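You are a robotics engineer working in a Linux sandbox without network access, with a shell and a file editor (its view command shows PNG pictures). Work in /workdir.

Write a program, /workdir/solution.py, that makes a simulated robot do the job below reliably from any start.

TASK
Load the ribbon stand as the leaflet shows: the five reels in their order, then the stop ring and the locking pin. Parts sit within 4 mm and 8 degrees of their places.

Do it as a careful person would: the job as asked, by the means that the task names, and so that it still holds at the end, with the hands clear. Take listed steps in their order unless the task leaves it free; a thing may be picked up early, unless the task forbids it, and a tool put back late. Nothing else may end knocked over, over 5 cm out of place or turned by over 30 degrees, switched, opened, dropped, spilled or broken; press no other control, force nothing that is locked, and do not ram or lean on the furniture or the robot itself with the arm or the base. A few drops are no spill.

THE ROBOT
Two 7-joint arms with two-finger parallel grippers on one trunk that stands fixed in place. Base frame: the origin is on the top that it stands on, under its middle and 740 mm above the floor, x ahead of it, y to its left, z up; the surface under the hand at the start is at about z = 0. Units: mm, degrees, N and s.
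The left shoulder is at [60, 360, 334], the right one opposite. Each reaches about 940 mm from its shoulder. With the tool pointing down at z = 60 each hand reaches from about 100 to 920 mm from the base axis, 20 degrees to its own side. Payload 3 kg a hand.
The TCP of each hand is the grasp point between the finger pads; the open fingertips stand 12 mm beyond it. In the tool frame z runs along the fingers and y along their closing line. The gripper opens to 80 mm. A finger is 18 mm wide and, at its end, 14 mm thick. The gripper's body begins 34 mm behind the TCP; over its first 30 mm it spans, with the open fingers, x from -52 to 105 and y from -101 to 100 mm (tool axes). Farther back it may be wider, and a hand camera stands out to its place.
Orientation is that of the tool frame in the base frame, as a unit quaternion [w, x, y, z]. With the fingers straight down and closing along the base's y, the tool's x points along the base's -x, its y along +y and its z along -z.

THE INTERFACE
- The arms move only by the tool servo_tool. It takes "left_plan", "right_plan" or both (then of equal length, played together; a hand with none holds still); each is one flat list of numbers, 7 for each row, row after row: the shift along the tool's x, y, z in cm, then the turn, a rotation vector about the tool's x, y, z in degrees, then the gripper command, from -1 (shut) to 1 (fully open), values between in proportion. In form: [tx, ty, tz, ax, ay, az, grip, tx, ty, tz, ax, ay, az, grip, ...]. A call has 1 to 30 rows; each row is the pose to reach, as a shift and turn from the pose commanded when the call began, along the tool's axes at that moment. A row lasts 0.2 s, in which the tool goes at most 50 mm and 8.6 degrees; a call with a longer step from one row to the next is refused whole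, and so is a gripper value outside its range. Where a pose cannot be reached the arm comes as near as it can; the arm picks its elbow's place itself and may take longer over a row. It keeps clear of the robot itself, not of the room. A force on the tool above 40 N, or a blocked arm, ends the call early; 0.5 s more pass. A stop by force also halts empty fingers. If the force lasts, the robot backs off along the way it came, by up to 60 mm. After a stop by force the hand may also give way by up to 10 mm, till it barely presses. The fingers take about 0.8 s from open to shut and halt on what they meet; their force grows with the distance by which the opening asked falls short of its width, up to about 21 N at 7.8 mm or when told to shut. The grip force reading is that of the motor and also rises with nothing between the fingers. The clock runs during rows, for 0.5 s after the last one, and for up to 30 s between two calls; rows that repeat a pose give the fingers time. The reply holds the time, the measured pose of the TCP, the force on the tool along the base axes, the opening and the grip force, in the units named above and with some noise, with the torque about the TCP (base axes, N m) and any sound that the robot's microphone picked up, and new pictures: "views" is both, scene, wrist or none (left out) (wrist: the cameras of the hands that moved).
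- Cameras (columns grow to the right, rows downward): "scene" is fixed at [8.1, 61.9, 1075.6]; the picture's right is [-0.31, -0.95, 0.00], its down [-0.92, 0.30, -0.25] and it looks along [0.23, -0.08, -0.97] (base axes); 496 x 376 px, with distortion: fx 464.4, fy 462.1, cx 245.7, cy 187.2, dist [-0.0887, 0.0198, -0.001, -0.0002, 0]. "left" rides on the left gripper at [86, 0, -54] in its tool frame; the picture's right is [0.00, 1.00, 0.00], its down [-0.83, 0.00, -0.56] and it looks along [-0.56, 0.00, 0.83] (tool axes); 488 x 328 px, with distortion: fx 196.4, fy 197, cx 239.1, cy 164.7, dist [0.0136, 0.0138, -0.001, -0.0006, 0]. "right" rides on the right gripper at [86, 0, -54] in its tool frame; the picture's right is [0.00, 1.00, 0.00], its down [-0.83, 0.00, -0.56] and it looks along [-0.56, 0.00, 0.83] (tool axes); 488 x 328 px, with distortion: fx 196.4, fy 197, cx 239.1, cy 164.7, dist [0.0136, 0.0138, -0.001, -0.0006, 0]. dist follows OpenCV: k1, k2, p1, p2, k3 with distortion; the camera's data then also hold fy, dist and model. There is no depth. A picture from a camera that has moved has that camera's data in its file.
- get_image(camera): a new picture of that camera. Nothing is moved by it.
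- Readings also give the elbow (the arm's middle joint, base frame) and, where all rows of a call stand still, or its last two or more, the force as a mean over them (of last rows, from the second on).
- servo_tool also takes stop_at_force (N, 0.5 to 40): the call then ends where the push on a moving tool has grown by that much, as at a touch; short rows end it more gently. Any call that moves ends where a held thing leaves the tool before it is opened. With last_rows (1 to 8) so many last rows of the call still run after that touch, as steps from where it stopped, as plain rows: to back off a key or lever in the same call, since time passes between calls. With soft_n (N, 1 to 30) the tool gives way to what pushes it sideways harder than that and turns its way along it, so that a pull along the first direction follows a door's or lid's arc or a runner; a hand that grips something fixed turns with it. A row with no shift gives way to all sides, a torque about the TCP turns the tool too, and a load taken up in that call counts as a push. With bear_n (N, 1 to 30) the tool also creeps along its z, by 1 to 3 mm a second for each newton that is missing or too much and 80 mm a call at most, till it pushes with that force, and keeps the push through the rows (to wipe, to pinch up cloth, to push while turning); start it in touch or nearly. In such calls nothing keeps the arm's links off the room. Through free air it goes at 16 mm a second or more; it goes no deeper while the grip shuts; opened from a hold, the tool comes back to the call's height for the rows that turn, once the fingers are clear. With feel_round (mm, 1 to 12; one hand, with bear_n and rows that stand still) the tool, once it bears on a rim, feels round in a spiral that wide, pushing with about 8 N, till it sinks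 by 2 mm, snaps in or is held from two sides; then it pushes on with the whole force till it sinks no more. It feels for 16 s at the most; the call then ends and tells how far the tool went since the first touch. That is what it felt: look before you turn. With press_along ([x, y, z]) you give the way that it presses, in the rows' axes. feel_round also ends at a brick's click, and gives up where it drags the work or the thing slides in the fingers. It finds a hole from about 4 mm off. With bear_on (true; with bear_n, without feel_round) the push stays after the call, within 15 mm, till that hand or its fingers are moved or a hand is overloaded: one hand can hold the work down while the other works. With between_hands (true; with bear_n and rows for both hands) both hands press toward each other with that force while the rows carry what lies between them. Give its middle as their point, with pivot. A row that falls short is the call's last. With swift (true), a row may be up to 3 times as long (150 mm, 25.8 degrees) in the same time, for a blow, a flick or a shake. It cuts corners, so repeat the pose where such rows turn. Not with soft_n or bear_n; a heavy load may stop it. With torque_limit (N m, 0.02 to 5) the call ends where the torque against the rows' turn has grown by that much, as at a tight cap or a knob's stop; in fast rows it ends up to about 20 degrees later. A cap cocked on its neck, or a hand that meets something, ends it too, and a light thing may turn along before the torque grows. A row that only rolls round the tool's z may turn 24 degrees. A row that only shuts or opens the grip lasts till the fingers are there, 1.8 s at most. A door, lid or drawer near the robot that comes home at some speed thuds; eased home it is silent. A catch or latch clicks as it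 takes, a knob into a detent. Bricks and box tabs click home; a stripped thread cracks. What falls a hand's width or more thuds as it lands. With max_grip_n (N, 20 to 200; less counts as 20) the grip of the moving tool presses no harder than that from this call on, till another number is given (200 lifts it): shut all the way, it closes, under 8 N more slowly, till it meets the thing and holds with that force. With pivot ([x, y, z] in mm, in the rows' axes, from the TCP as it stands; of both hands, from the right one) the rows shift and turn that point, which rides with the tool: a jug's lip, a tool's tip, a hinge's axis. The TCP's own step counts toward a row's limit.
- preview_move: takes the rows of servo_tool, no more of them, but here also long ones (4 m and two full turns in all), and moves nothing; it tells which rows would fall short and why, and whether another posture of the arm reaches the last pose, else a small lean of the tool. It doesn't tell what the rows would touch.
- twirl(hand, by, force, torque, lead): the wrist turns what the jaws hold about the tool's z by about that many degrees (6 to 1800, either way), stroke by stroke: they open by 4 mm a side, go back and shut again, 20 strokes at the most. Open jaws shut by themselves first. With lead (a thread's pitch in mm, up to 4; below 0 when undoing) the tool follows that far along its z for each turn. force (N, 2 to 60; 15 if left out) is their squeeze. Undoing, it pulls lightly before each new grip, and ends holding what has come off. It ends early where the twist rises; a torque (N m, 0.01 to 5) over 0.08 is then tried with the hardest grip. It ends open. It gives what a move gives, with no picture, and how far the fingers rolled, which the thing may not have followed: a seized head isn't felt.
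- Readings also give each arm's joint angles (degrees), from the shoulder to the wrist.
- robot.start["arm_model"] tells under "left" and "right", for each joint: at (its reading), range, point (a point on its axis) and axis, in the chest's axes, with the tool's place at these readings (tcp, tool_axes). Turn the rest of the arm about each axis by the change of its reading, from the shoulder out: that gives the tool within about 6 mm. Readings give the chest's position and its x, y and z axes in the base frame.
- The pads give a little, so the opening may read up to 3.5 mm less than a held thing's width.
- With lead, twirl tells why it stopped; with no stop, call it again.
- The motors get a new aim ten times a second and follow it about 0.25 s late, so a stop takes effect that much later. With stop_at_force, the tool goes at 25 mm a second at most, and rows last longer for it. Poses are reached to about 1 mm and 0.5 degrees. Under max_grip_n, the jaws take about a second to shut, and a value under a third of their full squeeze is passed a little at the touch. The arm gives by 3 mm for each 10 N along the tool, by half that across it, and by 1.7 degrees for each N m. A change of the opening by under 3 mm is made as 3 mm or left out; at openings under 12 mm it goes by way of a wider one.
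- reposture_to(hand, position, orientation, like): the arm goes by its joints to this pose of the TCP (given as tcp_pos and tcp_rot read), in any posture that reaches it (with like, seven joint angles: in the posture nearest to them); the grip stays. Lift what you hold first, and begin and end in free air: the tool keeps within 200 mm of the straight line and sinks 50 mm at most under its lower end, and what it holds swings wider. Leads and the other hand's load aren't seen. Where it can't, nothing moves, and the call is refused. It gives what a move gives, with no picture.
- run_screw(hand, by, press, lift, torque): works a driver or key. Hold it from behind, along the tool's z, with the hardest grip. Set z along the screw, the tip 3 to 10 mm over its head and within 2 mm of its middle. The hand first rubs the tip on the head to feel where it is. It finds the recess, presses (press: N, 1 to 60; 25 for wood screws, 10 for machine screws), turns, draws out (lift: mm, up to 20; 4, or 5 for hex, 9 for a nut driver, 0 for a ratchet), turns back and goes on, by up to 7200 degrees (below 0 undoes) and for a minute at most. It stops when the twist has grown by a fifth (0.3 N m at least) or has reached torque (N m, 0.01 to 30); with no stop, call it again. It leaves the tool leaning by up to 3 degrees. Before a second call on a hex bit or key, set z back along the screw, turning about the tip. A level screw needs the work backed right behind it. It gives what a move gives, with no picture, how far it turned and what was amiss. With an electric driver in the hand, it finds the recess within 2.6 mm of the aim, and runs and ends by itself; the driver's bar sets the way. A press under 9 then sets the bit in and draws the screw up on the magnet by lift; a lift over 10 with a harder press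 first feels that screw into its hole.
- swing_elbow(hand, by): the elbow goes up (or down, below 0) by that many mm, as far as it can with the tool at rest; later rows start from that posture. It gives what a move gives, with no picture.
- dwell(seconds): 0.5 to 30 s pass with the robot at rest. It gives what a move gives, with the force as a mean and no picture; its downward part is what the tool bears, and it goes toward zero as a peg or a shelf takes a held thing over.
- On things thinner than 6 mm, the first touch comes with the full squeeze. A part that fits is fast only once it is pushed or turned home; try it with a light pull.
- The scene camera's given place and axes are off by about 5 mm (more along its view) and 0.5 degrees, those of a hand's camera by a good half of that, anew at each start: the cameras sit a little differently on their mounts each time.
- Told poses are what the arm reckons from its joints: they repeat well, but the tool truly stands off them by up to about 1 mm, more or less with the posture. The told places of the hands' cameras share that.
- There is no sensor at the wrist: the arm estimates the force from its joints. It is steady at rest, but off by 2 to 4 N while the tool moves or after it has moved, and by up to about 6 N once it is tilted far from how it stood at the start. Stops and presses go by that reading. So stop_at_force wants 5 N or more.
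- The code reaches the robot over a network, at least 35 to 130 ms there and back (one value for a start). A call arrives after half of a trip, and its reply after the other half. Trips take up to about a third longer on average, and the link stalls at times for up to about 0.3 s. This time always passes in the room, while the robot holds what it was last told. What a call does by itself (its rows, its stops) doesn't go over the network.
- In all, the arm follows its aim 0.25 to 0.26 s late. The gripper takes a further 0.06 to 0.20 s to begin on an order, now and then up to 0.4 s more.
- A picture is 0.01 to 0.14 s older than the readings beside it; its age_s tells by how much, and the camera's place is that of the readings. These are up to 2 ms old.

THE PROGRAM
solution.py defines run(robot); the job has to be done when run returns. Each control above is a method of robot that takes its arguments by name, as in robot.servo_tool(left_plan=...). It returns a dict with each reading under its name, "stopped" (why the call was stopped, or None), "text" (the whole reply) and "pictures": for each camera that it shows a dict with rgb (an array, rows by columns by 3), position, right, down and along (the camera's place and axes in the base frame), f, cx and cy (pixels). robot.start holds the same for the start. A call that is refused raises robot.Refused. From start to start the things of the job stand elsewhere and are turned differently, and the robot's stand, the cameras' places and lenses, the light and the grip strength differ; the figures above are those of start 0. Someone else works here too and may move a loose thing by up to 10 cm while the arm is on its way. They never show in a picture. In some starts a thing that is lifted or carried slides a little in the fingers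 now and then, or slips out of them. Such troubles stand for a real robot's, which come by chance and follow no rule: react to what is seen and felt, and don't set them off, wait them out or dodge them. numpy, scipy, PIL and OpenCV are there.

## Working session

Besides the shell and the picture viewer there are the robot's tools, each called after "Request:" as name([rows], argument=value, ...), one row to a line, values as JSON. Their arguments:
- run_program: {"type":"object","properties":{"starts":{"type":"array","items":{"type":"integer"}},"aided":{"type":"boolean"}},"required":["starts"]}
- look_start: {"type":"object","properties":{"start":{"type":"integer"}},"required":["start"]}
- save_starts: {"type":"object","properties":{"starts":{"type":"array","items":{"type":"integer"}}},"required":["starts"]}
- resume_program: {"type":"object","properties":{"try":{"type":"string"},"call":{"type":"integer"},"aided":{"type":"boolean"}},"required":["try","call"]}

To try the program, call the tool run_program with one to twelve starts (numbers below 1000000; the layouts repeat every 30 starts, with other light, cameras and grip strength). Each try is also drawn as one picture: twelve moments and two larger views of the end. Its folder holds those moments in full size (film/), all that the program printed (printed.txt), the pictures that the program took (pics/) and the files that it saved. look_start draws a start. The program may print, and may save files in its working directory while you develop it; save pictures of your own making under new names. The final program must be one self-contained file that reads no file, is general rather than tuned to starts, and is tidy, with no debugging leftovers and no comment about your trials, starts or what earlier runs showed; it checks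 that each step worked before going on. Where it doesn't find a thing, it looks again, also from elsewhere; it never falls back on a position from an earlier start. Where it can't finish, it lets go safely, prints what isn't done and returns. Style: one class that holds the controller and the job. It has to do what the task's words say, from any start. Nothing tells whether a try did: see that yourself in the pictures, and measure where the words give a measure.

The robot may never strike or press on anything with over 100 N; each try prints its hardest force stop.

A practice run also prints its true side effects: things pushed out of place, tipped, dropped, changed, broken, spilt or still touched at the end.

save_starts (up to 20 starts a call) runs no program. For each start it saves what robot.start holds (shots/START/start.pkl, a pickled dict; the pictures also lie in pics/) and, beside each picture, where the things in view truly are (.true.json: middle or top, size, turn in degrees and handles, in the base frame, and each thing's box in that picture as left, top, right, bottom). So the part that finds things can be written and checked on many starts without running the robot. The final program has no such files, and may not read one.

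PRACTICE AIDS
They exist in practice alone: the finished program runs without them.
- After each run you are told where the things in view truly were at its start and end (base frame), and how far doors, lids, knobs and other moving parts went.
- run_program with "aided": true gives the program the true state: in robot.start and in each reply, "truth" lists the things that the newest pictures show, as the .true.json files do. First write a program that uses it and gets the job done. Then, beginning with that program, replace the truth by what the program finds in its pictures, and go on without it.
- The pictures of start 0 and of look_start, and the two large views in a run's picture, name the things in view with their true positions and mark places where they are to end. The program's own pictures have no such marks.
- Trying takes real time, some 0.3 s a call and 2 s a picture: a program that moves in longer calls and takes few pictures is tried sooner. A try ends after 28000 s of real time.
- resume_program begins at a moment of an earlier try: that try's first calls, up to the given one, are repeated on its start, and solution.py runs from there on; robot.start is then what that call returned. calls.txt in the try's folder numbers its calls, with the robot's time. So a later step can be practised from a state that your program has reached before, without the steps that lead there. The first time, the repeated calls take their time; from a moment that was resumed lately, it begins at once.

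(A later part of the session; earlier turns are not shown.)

```bash
cd /workdir && cat src/d_arm.py src/e_job.py
```

```text
# ---------------------------------------------------------------- the arms

DOWN = turn("x", 180)       # a tool that points down, with its camera on the side of +x
UPRIGHT = turn("y", -90)
PARKED = np.array([0, -45, 0, 100, 0, 125, 0], float)
MAST = [box((-110, -30, 0), (82, 30, 110))] + placed(UPRIGHT, [drum(0, 45, 54)])
MAST += placed(shift(z=100) @ turn("y", -12), [box((-30, -18, 0), (12, 18, 1000))])


def hand_balls(opening):
    """Balls (x, y, z, radius) that cover the gripper and its camera, in the tool's frame."""
    balls = [(x, side * (opening / 2 + share * thick), z, 0)
             for z, thick in ((12, 14), (2, 14), (-8, 16), (-20, 21), (-32, 26))
             for x in (-9, 0, 9) for share in (0, 0.5, 1) for side in (-1, 1)]
    balls += [(x, y, -45, 15) for x in (-20, 0, 20) for y in np.linspace(-90, 90, 11)]
    balls += [(0, y, -72, 38) for y in np.linspace(-68, 68, 5)]
    balls += [(-42, 0, -55, 17), (-40, 0, -80, 20), (86, 0, -56, 24), (55, 0, -78, 26)]
    return np.array(balls, float)


def part_balls(part, frame):
    return np.c_[carry(frame, part.centres[part.spots[:120]]), np.zeros(120)]


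def make_arm(model, chest):
    """Joint twists from the arm's model, and balls that cover its links."""
    axes = np.array(model["axis"]) @ chest[:3, :3].T
    axes /= norm(axes, axis=1, keepdims=True)
    points = carry(chest, np.array(model["point"]))
    tool = shift(*model["tcp"])
    tool[:3, :3] = Rotation.from_matrix(np.transpose(model["tool_axes"])).as_matrix()
    tool = chest @ tool
    twists = np.zeros((7, 4, 4))
    twists[:, :3, :3] = np.cross(np.eye(3), axes[:, None])
    twists[:, :3, 3] = np.cross(points, axes)
    shoulder, elbow, wrist = points[1], points[3], points[5]
    forearm = axes[4] * np.sign(axes[4] @ (wrist - elbow))
    balls = [(0, shoulder - [0, 0, k], 50) for k in (110, 220)] + [(0, shoulder + axes[1] * k, 68) for k in (-62, 62)]
    balls += [(1, shoulder + (points[2] - shoulder) * k, 72) for k in (0.45, 0.8)]
    balls += [(2, elbow + axes[3] * k, 70) for k in (-55, 0, 55)]
    balls += [(4, wrist - forearm * back + axes[5] * out, radius) for back, out, radius in
              ((370, 0, 72), (290, 0, 72), (220, 10, 70), (150, 55, 58), (75, 78, 56), (0, 78, 62), (0, 0, 64))]
    balls += [(5, tool[:3, 3] - tool[:3, 2] * back, 58) for back in (145, 200, 240)]
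    links, centres, radii = map(np.array, zip(*balls))
    column = placed(shift(*shoulder[:2]) @ UPRIGHT, [drum(0, 70, 74), drum(70, shoulder[2] + 70, 61)])
    foot = placed(shift(*shoulder[:2]), [box((-160, -100, 0), (20, 100, 140))])
    limits = np.array(model["range"]).T
    limits[0, 3] = 30       # here the elbow is all but straight
    return Record(zero=np.array(model["at"]), limits=limits, axes=axes, points=points, tool=tool,
                  twists=twists, links=links, centres=centres, radii=radii, base=column + foot)


def link_frames(arm, joints):
    angles = np.radians(joints - arm.zero)[..., None, None]
    frames = np.eye(4) + np.sin(angles) * arm.twists + (1 - np.cos(angles)) * (arm.twists @ arm.twists)
    for k in range(1, 7):
        frames[..., k, :, :] = frames[..., k - 1, :, :] @ frames[..., k, :, :]
    return frames


def tool_at(arm, joints):
    return link_frames(arm, joints)[..., 6, :, :] @ arm.tool


def follow(arm, joints, goal, rounds):
    """Postures led to a tool pose by the least joint motion, and whether each got there."""
    for _ in range(rounds + 1):
        frames = link_frames(arm, joints)
        tool = frames[:, 6] @ arm.tool
        step = step_between(tool, goal).reshape(-1, 2, 3) * [[1 / 300], [np.pi / 180]]
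        error = (step @ tool[:, :3, :3].swapaxes(1, 2)).reshape(-1, 6)
        size = norm(error, axis=1)
        axes = (frames[..., :3, :3] @ arm.axes[..., None])[..., 0]
        points = (frames[..., :3, :3] @ arm.points[..., None])[..., 0] + frames[..., :3, 3]
        effect = np.concatenate([np.cross(axes, tool[:, None, :3, 3] - points) / 300, axes], -1)
        push = np.linalg.solve(effect.swapaxes(1, 2) @ effect + 2e-3 * np.eye(6), error[..., None])
        change = np.degrees(effect @ push)[..., 0] / np.maximum(1, size / 0.5)[:, None]
        joints = np.clip(joints + change, *arm.limits)
    return joints, size < 2e-3


def postures_along(arm, poses):
    """Joint tracks (track, step, joint) that run through the tool poses well inside the limits."""
    side = np.sign(arm.axes[0, 2])
    aim = side * np.degrees(np.arctan2(*(poses[0][:3, 3] - arm.points[0])[1::-1]))
    seeds = np.array([(aim + swing, lean, twist, 130, 0, 50, roll) for swing, twist in
                      ((0, 0), (-35, 35), (35, -35), (35, 35), (-35, -35), (-70, 70), (70, -70))
                      for lean in (-30, 25) for roll in (-160, -45, 70)], float)
    joints, there = follow(arm, seeds, poses[0], 16)
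    joints = joints[there]
    track = joints[np.unique(np.round(joints / 12), axis=0, return_index=True)[1], None]
    for start, end in zip(poses[:1] + poses, poses):
        step = step_between(start, end)
        count = int(max(norm(step[:3]) / 35, norm(step[3:]) / 8)) + 1
        for k in range(1, count + 1):
            if not len(track):
                return track
            joints, there = follow(arm, track[:, -1], start @ nudge(step * k / count), 2)
            inside = np.all((joints > arm.limits[0] + 5) & (joints < arm.limits[1] - 5), 1)
            track = np.concatenate([track, joints[:, None]], 1)[there & inside]
    return track


def find_way(start, goal, clear, limits, chance):
    """Postures from start to goal with clear lines between them; a tree of such ways is grown from either end."""
    trees = [[start]], [[goal]]
    for attempt in range(1200):
        tree, other = trees[attempt % 2], trees[1 - attempt % 2]
        if attempt:
            aim = chance.dirichlet([1, 1, 0.5]) @ [start, goal, PARKED] + chance.normal(0, 10 + attempt ** 0.5, 7)
            way = min(tree, key=lambda way: norm(aim - way[-1]))
            joints = np.clip(way[-1] + (aim - way[-1]) * min(1, 35 / norm(aim - way[-1])), limits[0] + 6, limits[1] - 6)
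            if not clear(way[-1], joints):
                continue
            tree.append(way + [joints])
        rest = min(other, key=lambda rest: norm(rest[-1] - tree[-1][-1]))
        if clear(tree[-1][-1], rest[-1]):
            way = (tree[-1] + rest[::-1])[::-1 if attempt % 2 else 1]
            for k in range(len(way) - 2, 0, -1):
                if clear(way[k - 1], way[k + 1]):
                    del way[k]
            return way[1:]
    raise RuntimeError("there is no clear way for the arm")


def arm_balls(arm, joints, extra):
    """Centres and radii of the links' balls, followed by extra balls that ride with the tool."""
    frames = link_frames(arm, joints)
    links = frames[..., arm.links, :, :]
    centres = (links[..., :3, :3] @ arm.centres[..., None])[..., 0] + links[..., :3, 3]
    riding = carry(frames[..., 6, :, :] @ arm.tool, extra[:, :3])
    return np.concatenate([centres, riding], -2), np.r_[arm.radii, extra[:, 3]]


def strain(arm, track):
    """How awkward each joint track is: near a limit, or with the elbow swung out."""
    room = np.minimum(track - arm.limits[0], arm.limits[1] - track).min((1, 2))
    return np.maximum(0, 20 - room) / 6 + (np.abs(track[..., 2]) + np.abs(track[..., 4])).max(1) / 90


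# ---------------------------------------------------------------- the controller and the job

HANDS = ("left", "right")
HOVER = 175.0               # height of the tool on its way, clear of the loaded stand
RESTS = [np.eye(4), turn("y", 90)]      # a part rests with its axis level or upright
LIFT = shift(z=18)          # how a part is first raised, before the hand draws back with it
TOUCH = 6.0                 # force that ends a careful move
FORK, ASTRIDE = 22.0, 13.0  # openings with which the fingers straddle the rod, and the top of a part
ARM_GAP, MAST_GAP = 70, 15  # room that an arm leaves to the other arm and to the camera's mast
LOOSE, FURNITURE = (2, 2, 2, 0, 6, 6), (6, 6, 1, 0.2, 0.2, 3)       # how far a fit may shift and turn a thing
HELD, SLIDING, LEANING = (2, 0.3, 2, 0, 3, 1), (4, 0.7, 0.7, 0, 1.4, 1.4), (2, 3, 3, 0, 6, 6)
POKES = [(0, 0), (1.4, 0), (-1.4, 0), (2.8, 0), (-2.8, 0), (0.7, 1.1), (0.7, -1.1), (-0.7, 1.1), (-0.7, -1.1)]
VIEWPOINTS = [{"right": ((345, -400, 0), (345, -130, 0)), "left": ((345, 380, 0), (345, 130, 0))},
              {"right": ((430, -500, 40), (400, -60, -25)), "left": ((400, 400, -40), (400, 40, 25))},
              {"right": ((260, -560, -60), (300, -220, 60)), "left": ((330, 330, 50), (300, 200, -60))}]


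class Loader:
    def __init__(self, robot):
        self.robot = robot
        self.reading = robot.start
        chest = shift(*robot.start["chest position"])
        chest[:3, :3] = np.transpose(robot.start["chest axes"])
        self.arms = {hand: make_arm(robot.start["arm_model"][hand], chest) for hand in HANDS}
        self.cameras = {}
        for self.hand in HANDS:
            told = inv(self.tool()) @ told_eye(robot.start["pictures"][self.hand])
            self.cameras[self.hand] = Record(told=told, place=told, gains=np.ones(3, np.float32))
        self.chance = np.random.default_rng(0)
        self.openings = {hand: 80.0 for hand in HANDS}
        self.hand = None            # the hand that is away from its parking place
        self.load = None            # the part that it holds, with its frame in the tool
        self.way_out = None         # a pose that it has to go back through before it may rise
        self.overview = []          # the views of the last survey of the table
        self.viewpoints = itertools.cycle(VIEWPOINTS)
        self.stale = True           # whether the table has to be surveyed before anything else
        self.setbacks = 0           # how often something went wrong with the part at hand
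        self.stand, self.leaflet, self.boards = ribbon_stand(), leaflet(), [parts_board(), parts_board()]
        self.pin = locking_pin()
        self.parts = [reel(name) for name in REELS] + [stop_ring(), self.pin]
        self.fixed = [box((-2000, -2000, -200), (2000, 2000, 0))] + MAST + self.arms["left"].base + self.arms["right"].base
        self.bounds = [box((100, -900, 0), (900, 900, 300))]    # unknown ground, until it has been looked at

    # ------------------------------------------------------------ moving

    def tool(self):
        w, x, y, z = self.reading[self.hand + "_tcp_rot"]
        frame = shift(*self.reading[self.hand + "_tcp_pos"])
        frame[:3, :3] = Rotation.from_quat([x, y, z, w]).as_matrix()
        return frame

    def joints(self, hand):
        return np.array(self.reading[hand + "_joint angles"])

    def width(self):
        return self.reading[self.hand + "_gripper_width"]

    def command(self, control, **arguments):
        """Run a control; returns why it stopped early, if it did."""
        self.reading = control(**arguments)
        if self.load and self.width() < self.load.width - 4:
            lost, self.load, self.stale = self.load, None, True
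            lost.part.pose = None
            self.set_fingers(lost.width + 3)
            raise RuntimeError(f"the {lost.part.name} slipped out of the fingers")
        return self.reading["stopped"]

    def servo(self, steps, **options):
        grip = self.openings[self.hand] / 40 - 1
        plan = [float(value) for step in steps for value in (*step[:3] / 10, *step[3:], grip)]
        return self.command(self.robot.servo_tool, **{self.hand + "_plan": plan}, **options)

    def glide(self, goal, touch=None, stride=5.0):
        """Go straight toward the goal; returns whether something stopped the tool."""
        step = step_between(self.tool(), goal)
        if norm(step[3:]) > 25:
            raise RuntimeError("the hand would have to turn too far this near to things")
        count = min(30, int(max(norm(step[:3]) / (stride if touch else 25), norm(step[3:]) / 6)) + 1)
        options = {"stop_at_force": touch} if touch else {}
        return bool(self.servo([step * k / count for k in range(1, count + 1)], **options))

    def move(self, goal, touch=None):
        """Go straight to the goal, and make up what is missing."""
        for _ in range(3):
            if self.glide(goal, touch):
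                raise RuntimeError("the hand met something on its way")
            if np.abs(step_between(self.tool(), goal)).max() < 1.8:
                return
        raise RuntimeError("the hand fell short of its goal")

    def set_fingers(self, opening):
        self.openings[self.hand] = min(80.0, opening)
        self.servo([np.zeros(6)] * 2)

    def withdraw(self):
        """Draw the hand back the way that it came in, and up."""
        if self.way_out is not None:
            self.move(self.way_out)
        self.way_out = None
        if self.tool()[2, 3] < HOVER - 5:
            self.move(raised(self.tool(), HOVER))

    def solids(self, *ignored):
        things = [self.stand, self.leaflet] + self.boards + self.parts
        ignored += (self.load.part,) if self.load else ()
        return [solid for item in things if item.pose is not None and not any(item is other for other in ignored)
                for solid in placed(item.pose, item.solids)]

    def room(self, *ignored):
        return self.fixed + self.bounds + self.solids(*ignored)

    def riding(self):
        """The balls that cover the working hand and its load."""
        balls = hand_balls(self.width())
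        return np.vstack([balls, part_balls(self.load.part, self.load.frame)]) if self.load else balls

    def clearance(self, hand, joints, balls, solids):
        """At each posture, the least gaps that an arm has to spare: to the other arm, and to the solids."""
        other = HANDS[hand == "left"]
        resting = self.joints(other) if hand == self.hand else PARKED
        around, girths = arm_balls(self.arms[other], resting, hand_balls(80)[-9:])
        centres, radii = arm_balls(self.arms[hand], joints, balls)
        between = (norm(centres[..., None, :] - around, axis=-1) - girths).min(-1) - ARM_GAP - radii
        far = centres[..., 6:, :]
        gaps = np.minimum(distance(solids, far), distance(MAST, far) - MAST_GAP) - radii[6:]
        return np.stack([between.min(-1), gaps.min(-1)], -1)

    def posture_for(self, hand, poses):
        """The easiest clear posture from which the tool can be led through the poses: (cost, joints)."""
        arm = self.arms[hand]
        tracks = postures_along(arm, poses)
        if len(tracks):
            between, gaps = self.clearance(hand, tracks, hand_balls(0)[-9:] * [1, 1, 1, 0.5], self.room()).min(1).T
            now = self.joints(hand) if hand == self.hand else PARKED
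            costs = strain(arm, tracks) + np.abs(tracks[:, 0] - now).max(1) / 400
            costs += np.maximum(0, 15 - gaps) / 10 + np.maximum(0, 10 - between) / 4 + 8 * (between < 0)
            costs += (self.setbacks / 3 if hand == self.hand else 0.3) + self.chance.uniform(0, self.setbacks / 2)
< truncated lines 278-303 >
...[:3, 3].tolist(),
                            orientation=[w, x, y, z], like=joints.tolist()):
                raise RuntimeError("the arm met something on its way")
        except self.robot.Refused:
            if not splits:
                raise
            for half in ((self.joints(self.hand) + joints) / 2, joints):
                self.swing(half, splits - 1)

    def travel(self, hand, goal):
        """Bring an arm to a posture through free air, with the other one parked."""
        if self.hand not in (hand, None):
            self.travel(self.hand, PARKED)
        self.hand = hand
        for target in self.route(goal):
            start = self.joints(hand)
            count = int(np.ceil(np.max((np.abs(target - start) - 1) / [50, 50, 50, 50, 70, 70, 330])))
            for joints in np.linspace(start, target, count + 1)[1:]:
                self.swing(joints)

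    # ------------------------------------------------------------ choosing grips

    def seat(self, part):
        """A part's place on the stand, with x along the way that it goes in."""
        if part is self.pin:
            return self.stand.pose @ shift(CROSS_HOLE, 0, ROD_HEIGHT + ROD_RADIUS + PIN_SHOULDER + 0.5) @ turn("y", 90)
        before = sum(other.width for other in itertools.takewhile(lambda other: other is not part, self.parts))
        return self.stand.pose @ shift(POST_FACE + before + part.width / 2, 0, ROD_HEIGHT) @ turn("z", 180)

    def depth(self, part):
        """How far a part travels from its first touch of the rod to its place."""
        if part is self.pin:
            return PIN_TIP - PIN_SHOULDER
        return ROD_TIP - (inv(self.stand.pose) @ self.seat(part))[0, 3] + part.width / 2

    def shortfall(self, part, pose):
        """How far a part at this pose still has to go to its place."""
        return -(inv(self.seat(part)) @ pose)[0, 3]

    @staticmethod
    def swept(poses, balls, solids):
        """The least gap between the solids and balls that ride through the poses."""
        frames = [poses[0][None]]
        for start, end in zip(poses, poses[1:]):
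            step = step_between(start, end)
            frames.append(start @ nudge(np.linspace(step, 0 * step, int(norm(step[:3]) / 15) + 1, endpoint=False)))
        return (distance(solids, carry(np.concatenate(frames), balls[:, :3])) - balls[:, 3]).min()

    @staticmethod
    def approach(tool):
        near = tool @ shift(z=-55 if tool[2, 2] < -0.55 else -90)
        return [raised(near, max(HOVER, near[2, 3] + 30)), near, tool]

    def grips(self, part):
        """Ways to hold a part so that it can go onto the stand; the upright ones cost least."""
        pin = part is self.pin
        pitches = (90, 75, 60, 50, 45, 40, 35, 30) if pin else (0, 12, 25, 35, 45)
        ways = (0,) if pin else (0, 180)
        grips = []
        for face, side, pitch, roll in itertools.product(ways, ways, pitches, range(0, 360, 12)):
            frame = levelled(part.pose @ turn("z", face)) @ turn("x", roll)
            grip = shift(-3 * pin) @ turn("y", -pitch) @ DOWN @ turn("z", side)
            lean = np.degrees(np.arccos(np.clip(-(frame @ grip)[2, 2], -1, 1)))
            aslant = np.degrees(np.arcsin(min(1, abs(frame[2, 1]))))
            if lean < 53:
                cost = (lean / 30) ** 2 + (abs(90 * pin - pitch) / 30) ** 2 + aslant / 12 + side / 120
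                grips.append(Record(cost=cost, key=(pitch, side), frame=frame, tool=frame @ grip, span=2 * part.radius))
        return grips

    def make_room(self, part, tool, span, margin=2.0):
        """The opening, and the tool raised a little if need be, with which the fingers fit round a part."""
        solids = self.room(part)
        rises = np.arange(0, (9.5 if part is self.pin else 12.5) - margin / 2, 0.5)
        for slack in (16, 10, 6):
            balls = hand_balls(span + slack)
            points = carry(tool, balls[:, :3]) + rises[:, None, None] * [0, 0, 1]
            fits = np.flatnonzero((distance(solids, points) - balls[:, 3]).min(1) > margin)
            if len(fits):
                higher = shift(z=rises[fits[0]]) @ tool
                if self.swept(self.approach(higher), balls, solids) > margin:
                    return span + slack, higher
        return None, None

    def plan_pick(self, part, grips, sequel):
        """The best hand and grip; sequel(hand, grip, held) is the cost of what is then done with the part."""
        best = Record(cost=np.inf)
        for grip in sorted(grips, key=lambda grip: grip.cost):
            if grip.cost + 1 >= best.cost:
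                break
            opening, tool = self.make_room(part, grip.tool, grip.span)
            if tool is None:
                continue
            held = inv(tool) @ grip.frame
            if self.swept([LIFT @ pose for pose in self.approach(tool)], part_balls(part, held), self.room(part)) < -1:
                continue
            for hand in HANDS:
                cost = grip.cost + (grip.span + 16 - opening) / 8 + sequel(hand, grip, held)
                if cost < best.cost:
                    extra, joints = self.posture_for(hand, self.approach(tool) + [raised(tool, HOVER)])
                    if cost + extra < best.cost:
                        best = Record(cost=cost + extra, hand=hand, joints=joints, grip=grip, opening=opening)
        return best

    def tool_for(self, part, grip, short):
        """The tool's pose when a part, with the tool at grip in its frame, is that far short of its place."""
        return self.seat(part) @ shift(-short) @ grip

    def plan_way_in(self, hands, part, grips, opening, start, end):
        """The best hand and grip, given as (cost, tool in the part's frame), to lead a part along its way in."""
        best = Record(cost=np.inf)
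        solids, balls = self.room(part), hand_balls(opening)
        for cost, grip in sorted(grips, key=lambda pair: pair[0]):
            if cost + 0.5 > best.cost:
                break
            first, last = self.tool_for(part, grip, start), self.tool_for(part, grip, end)
            out = last @ shift(z=-part.radius - 15)
            poses = [raised(first, max(HOVER, first[2, 3] + 40)), first, last, out, raised(out, HOVER)]
            for hand in hands if self.swept(poses, balls, solids) > 0.5 else ():
                extra, joints = self.posture_for(hand, poses)
                if cost + extra < best.cost:
                    best = Record(cost=cost + extra, hand=hand, joints=joints, grip=grip, end=end)
        return best

    def plan_mount(self, hand, part, held):
        """The best way to put the held pin into its hole, or to hang another part on the rod's end."""
        if abs(held[1, 0]) > 0.3:
            return Record(cost=np.inf)
        if part is self.pin:
            rolls, end = [(abs(np.sin(np.radians(roll))), roll) for roll in range(0, 360, 15)], 0
        else:
            rolls, end = [(abs(roll) / 15, roll) for roll in range(-45, 46, 15)], self.depth(part) - part.width - 8
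        grips = [(cost, turn("x", roll) @ inv(held)) for cost, roll in rolls]
        return self.plan_way_in([hand], part, grips, 2 * part.radius + 7, self.depth(part) + 15, end)

    def plan_push(self, part):
        """The best way to bring the fingertips against the back of a part that is on the rod."""
        if part is self.pin:
            tips = [(0, turn("x", roll) @ turn("y", -90) @ DOWN @ shift(z=-12)) for roll in range(0, 360, 45)]
        else:
            hidden = 2 * (part.radius < self.parts[0].radius)       # from the post's side, behind the reels
            tips = [(abs(roll) / 15 + abs(pitch - 12) / 20 + hidden * (side == 0),
                     turn("x", roll) @ turn("y", -pitch) @ DOWN @ shift(-9, 0, -10) @ turn("z", side))
                    for roll in (0, 15, -15, 30, -30) for pitch in (12, 0, 25, 40) for side in (0, 180)]
        grips = [(cost, shift(-part.width / 2) @ tool) for cost, tool in tips]
        return self.plan_way_in(HANDS, part, grips, FORK * (part is not self.pin), self.shortfall(part, part.pose) + 8, 0)

    def plan_fetch(self, part):
        costs = {}

        def sequel(hand, grip, held):
            if (hand, grip.key) not in costs:
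                costs[hand, grip.key] = self.plan_mount(hand, part, held).cost
            return costs[hand, grip.key]

        return self.plan_pick(part, self.grips(part), sequel)

    def rough_grips(self, part):
        """Ways to take a part from above, good enough to move it to a better spot."""
        lying = abs(part.pose[2, 0]) < 0.7
        frame = levelled(part.pose @ turn("z", 180 * (part is not self.pin and part.pose[2, 0] > 0)))
        points = carry(part.pose, part.centres)
        yaws = np.arange(0, 360, 90 if lying and part is not self.pin else 10)
        grips = []
        for yaw, pitch, aside in itertools.product(yaws, (0, 20, -20, 35, -35, 50, -50, 65, -65), (0, 3, -3, 6, -6)):
            tool = shift(*frame[:3, 3]) @ turn("z", heading(frame) + yaw) @ shift(aside) @ turn("y", pitch) @ DOWN
            x, y, _ = carry(inv(tool), points).T
            between = y[np.abs(x) < 11]
            if np.ptp(between) > np.ptp(y[np.abs(x) < 5]) + 3:
                continue
            aslant, endwise = np.abs(np.sin(np.radians([2 * yaw, yaw]))) * lying
            cost = abs(pitch) / 15 + abs(aside) / 4 + 4 * aslant + (6 if part is self.pin else 1) * endwise
            grips.append(Record(cost=cost, key=(yaw, pitch), frame=frame, span=np.ptp(between),
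                                tool=tool @ shift(y=(between.min() + between.max()) / 2)))
        return sorted(grips, key=lambda grip: grip.cost)

    def openness(self, part, points):
        """For points on the table: how far the nearest thing is, and how much room a hand has there in all."""
        room, headroom = (distance(self.room(part)[1:], points * [1, 1, 0] + [0, 0, height]) for height in (8, 148))
        return room, np.minimum(room, 80) + np.minimum(headroom, 170) / 2

    def free_spots(self, part, attitude):
        """Resting poses on the open table in this attitude, the roomiest and most central first."""
        ground = np.array([(x, y, 0.0) for x in range(200, 600, 20) for y in range(-600, 601, 20)])
        room, worth = self.openness(part, ground)
        spots = []
        for k in np.argsort(norm(ground - [400, 0, 0], axis=1) / 10 - worth):
            if room[k] > part.radius + 25 and all(norm(ground[k] - other) > 70 for other in spots):
                spots.append(ground[k])
        rest = shift(z=-carry(attitude, part.centres)[:, 2].min()) @ attitude
        return [shift(*spot[:2]) @ turn("z", yaw + 45 * k) @ rest for k, spot in enumerate(spots[:14]) for yaw in (0, 90, 180, 270)]

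    def plan_set_down(self, hand, part, held, spots):
        """The best of the spots, given as (cost, pose), for a hand to put a held part down on."""
        best = Record(cost=np.inf)
        for (cost, spot), roll in itertools.product(spots, (0, 30, -30, 60, -60)):
            tool = spot @ turn("x", roll) @ inv(held)
            cost += (np.degrees(np.arccos(np.clip(-tool[2, 2], -1, 1))) / 30) ** 2
            if cost + 0.5 < best.cost and tool[2, 2] < -0.35:
                tool = self.make_room(part, tool, np.ptp(carry(held, part.centres)[:, 1]))[1]
                if tool is not None:
                    extra, joints = self.posture_for(hand, [raised(tool, HOVER), tool])
                    if cost + extra < best.cost:
                        best = Record(cost=cost + extra, joints=joints, tool=tool)
        return best

    def good_spots(self, part):
        """Free spots, as (cost, pose), from which the part could be taken to the stand."""
        now, found = part.pose, []
        for attitude in RESTS[:1] if part is self.pin else RESTS:
            rated = ((self.plan_fetch(part).cost, part.pose) for part.pose in self.free_spots(part, attitude))
            found += itertools.islice((spot for spot in rated if spot[0] < np.inf), 8)
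        part.pose = now
        return sorted(found, key=lambda spot: spot[0])

    def plan_shift(self, part, spots):
        costs = {}

        def sequel(hand, grip, held):
            if (hand, grip.key) not in costs:
                costs[hand, grip.key] = self.plan_set_down(hand, part, held, spots).cost - spots[0][0]
            return costs[hand, grip.key]

        return self.plan_pick(part, self.rough_grips(part) + self.grips(part), sequel)

    def pulls(self, part):
        """Shifts that bring a part to more open ground, as (gain, heading, shift)."""
        solids, balls, start = self.room(part)[1:], part_balls(part, np.eye(4)), shift(z=2) @ part.pose
        gap, before = min(0, self.swept([start], balls, solids)), self.openness(part, start[:3, 3])[1]
        rolls = abs(start[2, 0]) < 0.7      # then it follows only straight across or along its axis, and not far
        turns, lengths = (range(0, 360, 90), (40,)) if rolls else (range(0, 360, 15), (40, 65, 90))
        for way, length in itertools.product(heading(start) + np.array(turns), lengths):
            pull = shift(*turn("z", way)[:3, 0] * length)
            gain = self.openness(part, (pull @ start)[:3, 3])[1] - before - length / 8
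            if gain > 0 and self.swept([start, pull @ start], balls, solids) > gap - 1:
                yield gain, way, pull

    @staticmethod
    def tips_over(part, yaw, pitch):
        """The tool's pose with the fingertips just above a part's top."""
        aside = part.radius / 2 * np.sin(np.radians(pitch))
        tool = shift(*part.pose[:3, 3]) @ turn("z", yaw) @ shift(aside) @ turn("y", pitch) @ DOWN @ shift(z=-12)
        rises = np.arange(50.0)
        tips = carry(tool, hand_balls(ASTRIDE)[:18, :3]) + rises[:, None, None] * [0, 0, 1]
        touching = distance(placed(part.pose, part.solids), tips).min(1) < 2
        return shift(z=np.max(rises * touching) + 1.5) @ tool

    def plan_drag(self, part):
        """The best way to draw a hemmed-in part out with the fingertips on its top, or astride the pin's head."""
        if part is self.pin:
            yaws, pitches = (90, 270) if abs(part.pose[2, 0]) < 0.4 else (), (0, 15, -15, 30, -30)
        else:
            yaws, pitches = (0, 90, 180, 270), range(-60, 61, 15)
        solids, balls, grips = self.room(part), hand_balls(ASTRIDE), []
        for (gain, way, pull), yaw, pitch in itertools.product(self.pulls(part), yaws, pitches):
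            tool = self.tips_over(part, way + yaw, pitch)
            low = shift(z=-4) @ tool
            if self.swept([low, pull @ low, pull @ self.approach(low)[1]], balls, solids) > 1:
                grips.append(Record(cost=max(3, 8 - gain / 15) + abs(pitch) / 15, key=(way, pitch), frame=part.pose,
                                    tool=tool, span=ASTRIDE - 16, pull=pull))
        return self.plan_pick(part, grips, lambda hand, grip, held: self.posture_for(hand, [grip.pull @ grip.tool])[0])
```

```bash
cd /workdir && sed -n 118,175p src/e_job.py; cat src/f_job.py
```

```text
        """At each posture, the least gaps that an arm has to spare: to the other arm, and to the solids."""
        other = HANDS[hand == "left"]
        resting = self.joints(other) if hand == self.hand else PARKED
        around, girths = arm_balls(self.arms[other], resting, hand_balls(80)[-9:])
        centres, radii = arm_balls(self.arms[hand], joints, balls)
        between = (norm(centres[..., None, :] - around, axis=-1) - girths).min(-1) - ARM_GAP - radii
        far = centres[..., 6:, :]
        gaps = np.minimum(distance(solids, far), distance(MAST, far) - MAST_GAP) - radii[6:]
        return np.stack([between.min(-1), gaps.min(-1)], -1)

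    def posture_for(self, hand, poses):
        """The easiest clear posture from which the tool can be led through the poses: (cost, joints)."""
        arm = self.arms[hand]
        tracks = postures_along(arm, poses)
        if len(tracks):
            between, gaps = self.clearance(hand, tracks, hand_balls(0)[-9:] * [1, 1, 1, 0.5], self.room()).min(1).T
            now = self.joints(hand) if hand == self.hand else PARKED
            costs = strain(arm, tracks) + np.abs(tracks[:, 0] - now).max(1) / 400
            costs += np.maximum(0, 15 - gaps) / 10 + np.maximum(0, 10 - between) / 4 + 8 * (between < 0)
            costs += (self.setbacks / 3 if hand == self.hand else 0.3) + self.chance.uniform(0, self.setbacks / 2)
            costs[(gaps < 0) | (between < -ARM_GAP / 2)] = np.inf
            if costs.min() < np.inf:
                return costs.min(), tracks[costs.argmin(), 0]
        return np.inf, None

    def route(self, goal):
        """Postures that lead to the goal when the joints turn evenly from one to the next."""
        arm, start = self.arms[self.hand], self.joints(self.hand)
        balls, solids = self.riding(), self.room()
        ends = np.array([start, goal])
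        spare = self.clearance(self.hand, ends, balls, solids) - 1
        lowest = min(HOVER, *tool_at(arm, ends)[:, 2, 3]) - 15

        def clear(first, last):
            line = np.linspace(first, last, int(np.abs(last - first).max() / 4) + 2)
            margins = np.minimum([0, 12], (spare + np.abs(line[:, None] - ends).max(2)[..., None] / 3).min(1))
            return tool_at(arm, line)[:, 2, 3].min() > lowest and np.all(self.clearance(self.hand, line, balls, solids) > margins)

        return find_way(start, goal, clear, arm.limits, self.chance)

    def swing(self, joints, splits=2):
        """Turn the working arm's joints to a posture; a refused move is tried again in halves."""
        tool = tool_at(self.arms[self.hand], joints)
        x, y, z, w = Rotation.from_matrix(tool[:3, :3]).as_quat()
        try:
            if self.command(self.robot.reposture_to, hand=self.hand, position=tool[:3, 3].tolist(),
                            orientation=[w, x, y, z], like=joints.tolist()):
                raise RuntimeError("the arm met something on its way")
        except self.robot.Refused:
            if not splits:
                raise
            for half in ((self.joints(self.hand) + joints) / 2, joints):
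                self.swing(half, splits - 1)

    def travel(self, hand, goal):
        """Bring an arm to a posture through free air, with the other one parked."""
        if self.hand not in (hand, None):
            self.travel(self.hand, PARKED)

    # ------------------------------------------------------------ looking

    def look(self):
        """A view from the working hand; what it holds is found anew in it."""
        picture = self.robot.get_image(camera=self.hand)["pictures"][self.hand]
        view = make_view(picture, self.cameras[self.hand], self.width())
        if self.load:
            part = self.load.part
            slides = [shift(x, 0, z) for x in (0, 6, -6, 12, -12) for z in (0, 6, 12, 18, 24, -6)]
            pose = self.locate(part, [view], HELD, view.tool @ slides @ self.load.frame)
            if pose is None:
                self.command(self.robot.dwell, seconds=1.0)     # empty fingers close meanwhile
                raise RuntimeError(f"the {part.name} is not seen well in the fingers")
            self.load.frame = inv(view.tool) @ pose
            view.fingers += placed(pose, part.solids)
        return view

    def riders(self, item):
        return [part for part in self.parts if part.on_rod and item is self.stand]

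    def put(self, item, pose):
        """Note where a thing is; the stand takes what hangs on its rod along."""
        for part in self.riders(item):
            part.pose = pose @ inv(item.pose) @ part.pose
        item.pose = pose

    def floor(self, points):
        """The height of the table, a board or the stand's base under each point."""
        slabs = [placed(item.pose, item.solids[:1]) for item in self.boards + [self.stand]]
        return np.max([2 * slab[0].half[2] * (distance(slab, points * [1, 1, 0] + [0, 0, 6]) < 0) for slab in slabs], 0)

    def sight(self, item, view, anywhere=False):
        """A view, its evidence for a thing, and how deep it sees; a wide search blanks out the known things."""
        known = self.room(item, *self.riders(item))
        depths = depth_map(view, view.fingers + known)
        if anywhere:
            ground = placed(shift(z=0 if item.colour == PLY else 22), self.fixed[:1])
            depths[depth_map(view, known) < depth_map(view, ground) - 0.1] = 0
        return view, evidence(view, item), depths

    def locate(self, item, views, play, seeds=None):
        """Fit a thing to the views, from seed poses or from anywhere; None if they don't bear the fit out."""
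        anywhere = seeds is None
        sights = [self.sight(item, view, anywhere) for view in views]

        def worth(poses, count):
            agree, area = agreement(item, poses, sights, count)
            if play is LOOSE:
                lowest = carry(poses, item.centres[item.spots[:120]])[..., 2].min(1)
                astray = np.abs(lowest - np.clip(lowest, -1, self.floor(poses[:, :3, 3]) + 1))
                agree -= area * astray / 10
            return agree

        if anywhere:
            seeds = seeds_in(item, sights, (5, 50) if item.is_part else (0, 0), self.chance)
        if len(seeds) < 1 + anywhere:
            return None
        spread = np.where(np.array(play) > 1.5, play, 0)
        if anywhere:
            starts = [climb(some @ rest, worth, 3 * spread, 10, self.chance)
                      for rest in RESTS[:1 + item.is_part] for some in (seeds[::2], seeds[1::2])]
        else:
            starts = [seeds[0], climb(np.array(seeds), worth, spread, 7, self.chance)]
        resting = [settled(item, start, self.floor(start[:3, 3])) for start in starts if play is LOOSE]
        free = [(start, play) for start in starts]
        leaning = not anywhere and 0.17 < abs(seeds[0][2, 0]) < 0.94
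        trials = free + resting if leaning else resting + free      # the earlier ones are preferred
        riders = self.riders(item)
        others = self.fixed + self.solids(item, *riders)
        riding = [solid for part in riders for solid in placed(inv(item.pose) @ part.pose, part.solids)]
        reaches = (8, 5, 3, 2, 1.5, 1.2) if anywhere and play is FURNITURE else (4, 3, 2, 1.5, 1.2)
        fits = [fit_edges(item, start, views, others + placed(start, riding), leeway, reaches) for start, leeway in trials]
        poses, shares = map(np.array, zip(*fits))
        agree = agreement(item, poses, sights)[0]
        unexplained = np.maximum(0, 0.93 - agree / max(1, agree.max())) * item.is_part
        best = np.argmax(shares - np.linspace(0, 0.1, len(fits)) - 2.5 * unexplained)
        pose, share = poses[best], shares[best]
        (ag,), (ar,) = agreement(item, pose[None], sights); self.last = (share, ag / max(ar, 1), ar, [round(float(f[1]), 2) for f in fits]+agree.round().tolist())   # DEV
        if share < 0.42 or not borne_out(item, pose, sights):
            return None
        return shift(z=max(0, -carry(pose, item.centres)[:, 2].min())) @ pose if play is LOOSE else pose

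    def search(self, item, views):
        """Look for a thing round about where it was last seen, in the way that suits it."""
        if not item.is_part:
            steps = self.chance.uniform(-1, 1, (300, 6)) * [110, 110, 0, 0, 0, 25] * np.linspace(0, 1, 300)[:, None] ** 0.5
            return self.locate(item, views, FURNITURE, grounded(item.pose) @ nudge(steps))
        if not item.on_rod:
            return self.locate(item, views, LOOSE, [levelled(item.pose)])
        seeds = [self.seat(item) @ shift(-short) for short in np.arange(0, self.depth(item) - item.width / 2, 2.0)]
        return self.locate(item, views, LEANING if item is self.pin else SLIDING, seeds)

    def track(self, item, views):
        """Fit a thing anew; if it is not about where it was thought to be, the plan for it is void."""
        before, pose = item.pose, self.search(item, views)
        if pose is None or not borne_out(item, pose, [self.sight(item, views[-1])]):
            pose = self.search(item, views[-1:])
        if pose is None and item.is_part and not item.on_rod:
            pose = self.locate(item, views[-1:], LOOSE)
        if pose is None:
            self.stale = True
            raise RuntimeError(f"the {item.name} is not seen where it was")
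        self.put(item, pose)
        change = step_between(before, aimed(shift(*(pose - before)[:3, 3]) @ before, pose[:3, 0]))
        if norm(change[:3]) > 15 or norm(change[3:]) > 12:
            raise RuntimeError(f"the {item.name} has moved")

    def mind_neighbours(self, part, view):
        """Before the hand goes down to a part, make sure of the bigger things round it."""
        for item in self.boards + [self.leaflet]:
            if 0 < distance(placed(shift(z=part.pose[2, 3] - 8) @ item.pose, item.solids), part.pose[:3, 3]) < 60:
                pose = self.locate(item, self.overview + [view], FURNITURE, [item.pose])
                item.pose = item.pose if pose is None else grounded(pose)
        shown = agreement(self.stand, self.stand.pose[None], [self.sight(self.stand, view)])[1][0]
        if shown > 5000 and self.setbacks < 2:
            pose = self.locate(self.stand, [view], FURNITURE, [self.stand.pose])
            if pose is None or norm((pose - self.stand.pose)[:3, 3]) > 20:
                self.stale = True
                raise RuntimeError("the stand is not seen where it was")

    def overlook(self, hand, viewpoints):
        """Views of the table from high above."""
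        views = []
        for x, y, yaw in viewpoints:
            _, joints = self.posture_for(hand, [shift(x, y, 380) @ turn("z", 180 + yaw) @ turn("y", -28) @ DOWN])
            if joints is not None:
                self.travel(hand, joints)
                if not self.load and self.width() < 75:
                    self.set_fingers(80.0)
                views.append(self.look())
        camera = self.cameras[hand]
        if views and camera.place is camera.told:
            calibrate(camera, views, self.width())
            views = [make_view(view.picture, camera, self.width()) for view in views]
        return views

    def survey(self):
        """Look over the table, each time from other places, and find everything anew."""
        viewpoints = next(self.viewpoints)
        hands = [self.hand] if self.load else sorted(HANDS, key=lambda hand: hand != self.hand)
        views = [view for hand in hands for view in self.overlook(hand, viewpoints[hand])]
        if not views:
            raise RuntimeError("the table could not be looked over")
        self.take_stock(views)

    def take_stock(self, views):
        if not self.overview:
            right, left, ahead = table_ends(views)
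            self.bounds = [box((ahead, -2000, 0), (2000, 2000, 2000)), box((-2000, left, 0), (2000, 2000, 2000)),
                           box((-2000, -2000, 0), (2000, right, 2000))]
        for item in [self.leaflet] + self.boards + [self.stand]:
            pose = self.search(item, views) if self.overview else None
            if pose is None and (item is self.stand or not self.overview):
                pose = self.locate(item, views, FURNITURE)
                if pose is None:
                    raise RuntimeError(f"the {item.name} was not found")
            if pose is not None:
                self.put(item, grounded(pose))
        if not self.overview:
            order = reel_order(views, self.leaflet.pose)
            self.parts[:len(order)] = sorted(self.parts[:len(order)], key=lambda part: order.index(part.colour))
        self.overview = views
        waiting = [part for part in self.parts if not part.home]
        for part in waiting[1:] if self.load else waiting:
            for on_rod in (part.on_rod, not part.on_rod) if part is waiting[0] else (False,):
                part.on_rod = on_rod
                part.pose = self.search(part, views) if on_rod else self.locate(part, views, LOOSE)
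                if part.pose is not None:
                    break
                part.on_rod = False
        self.stale = False
```

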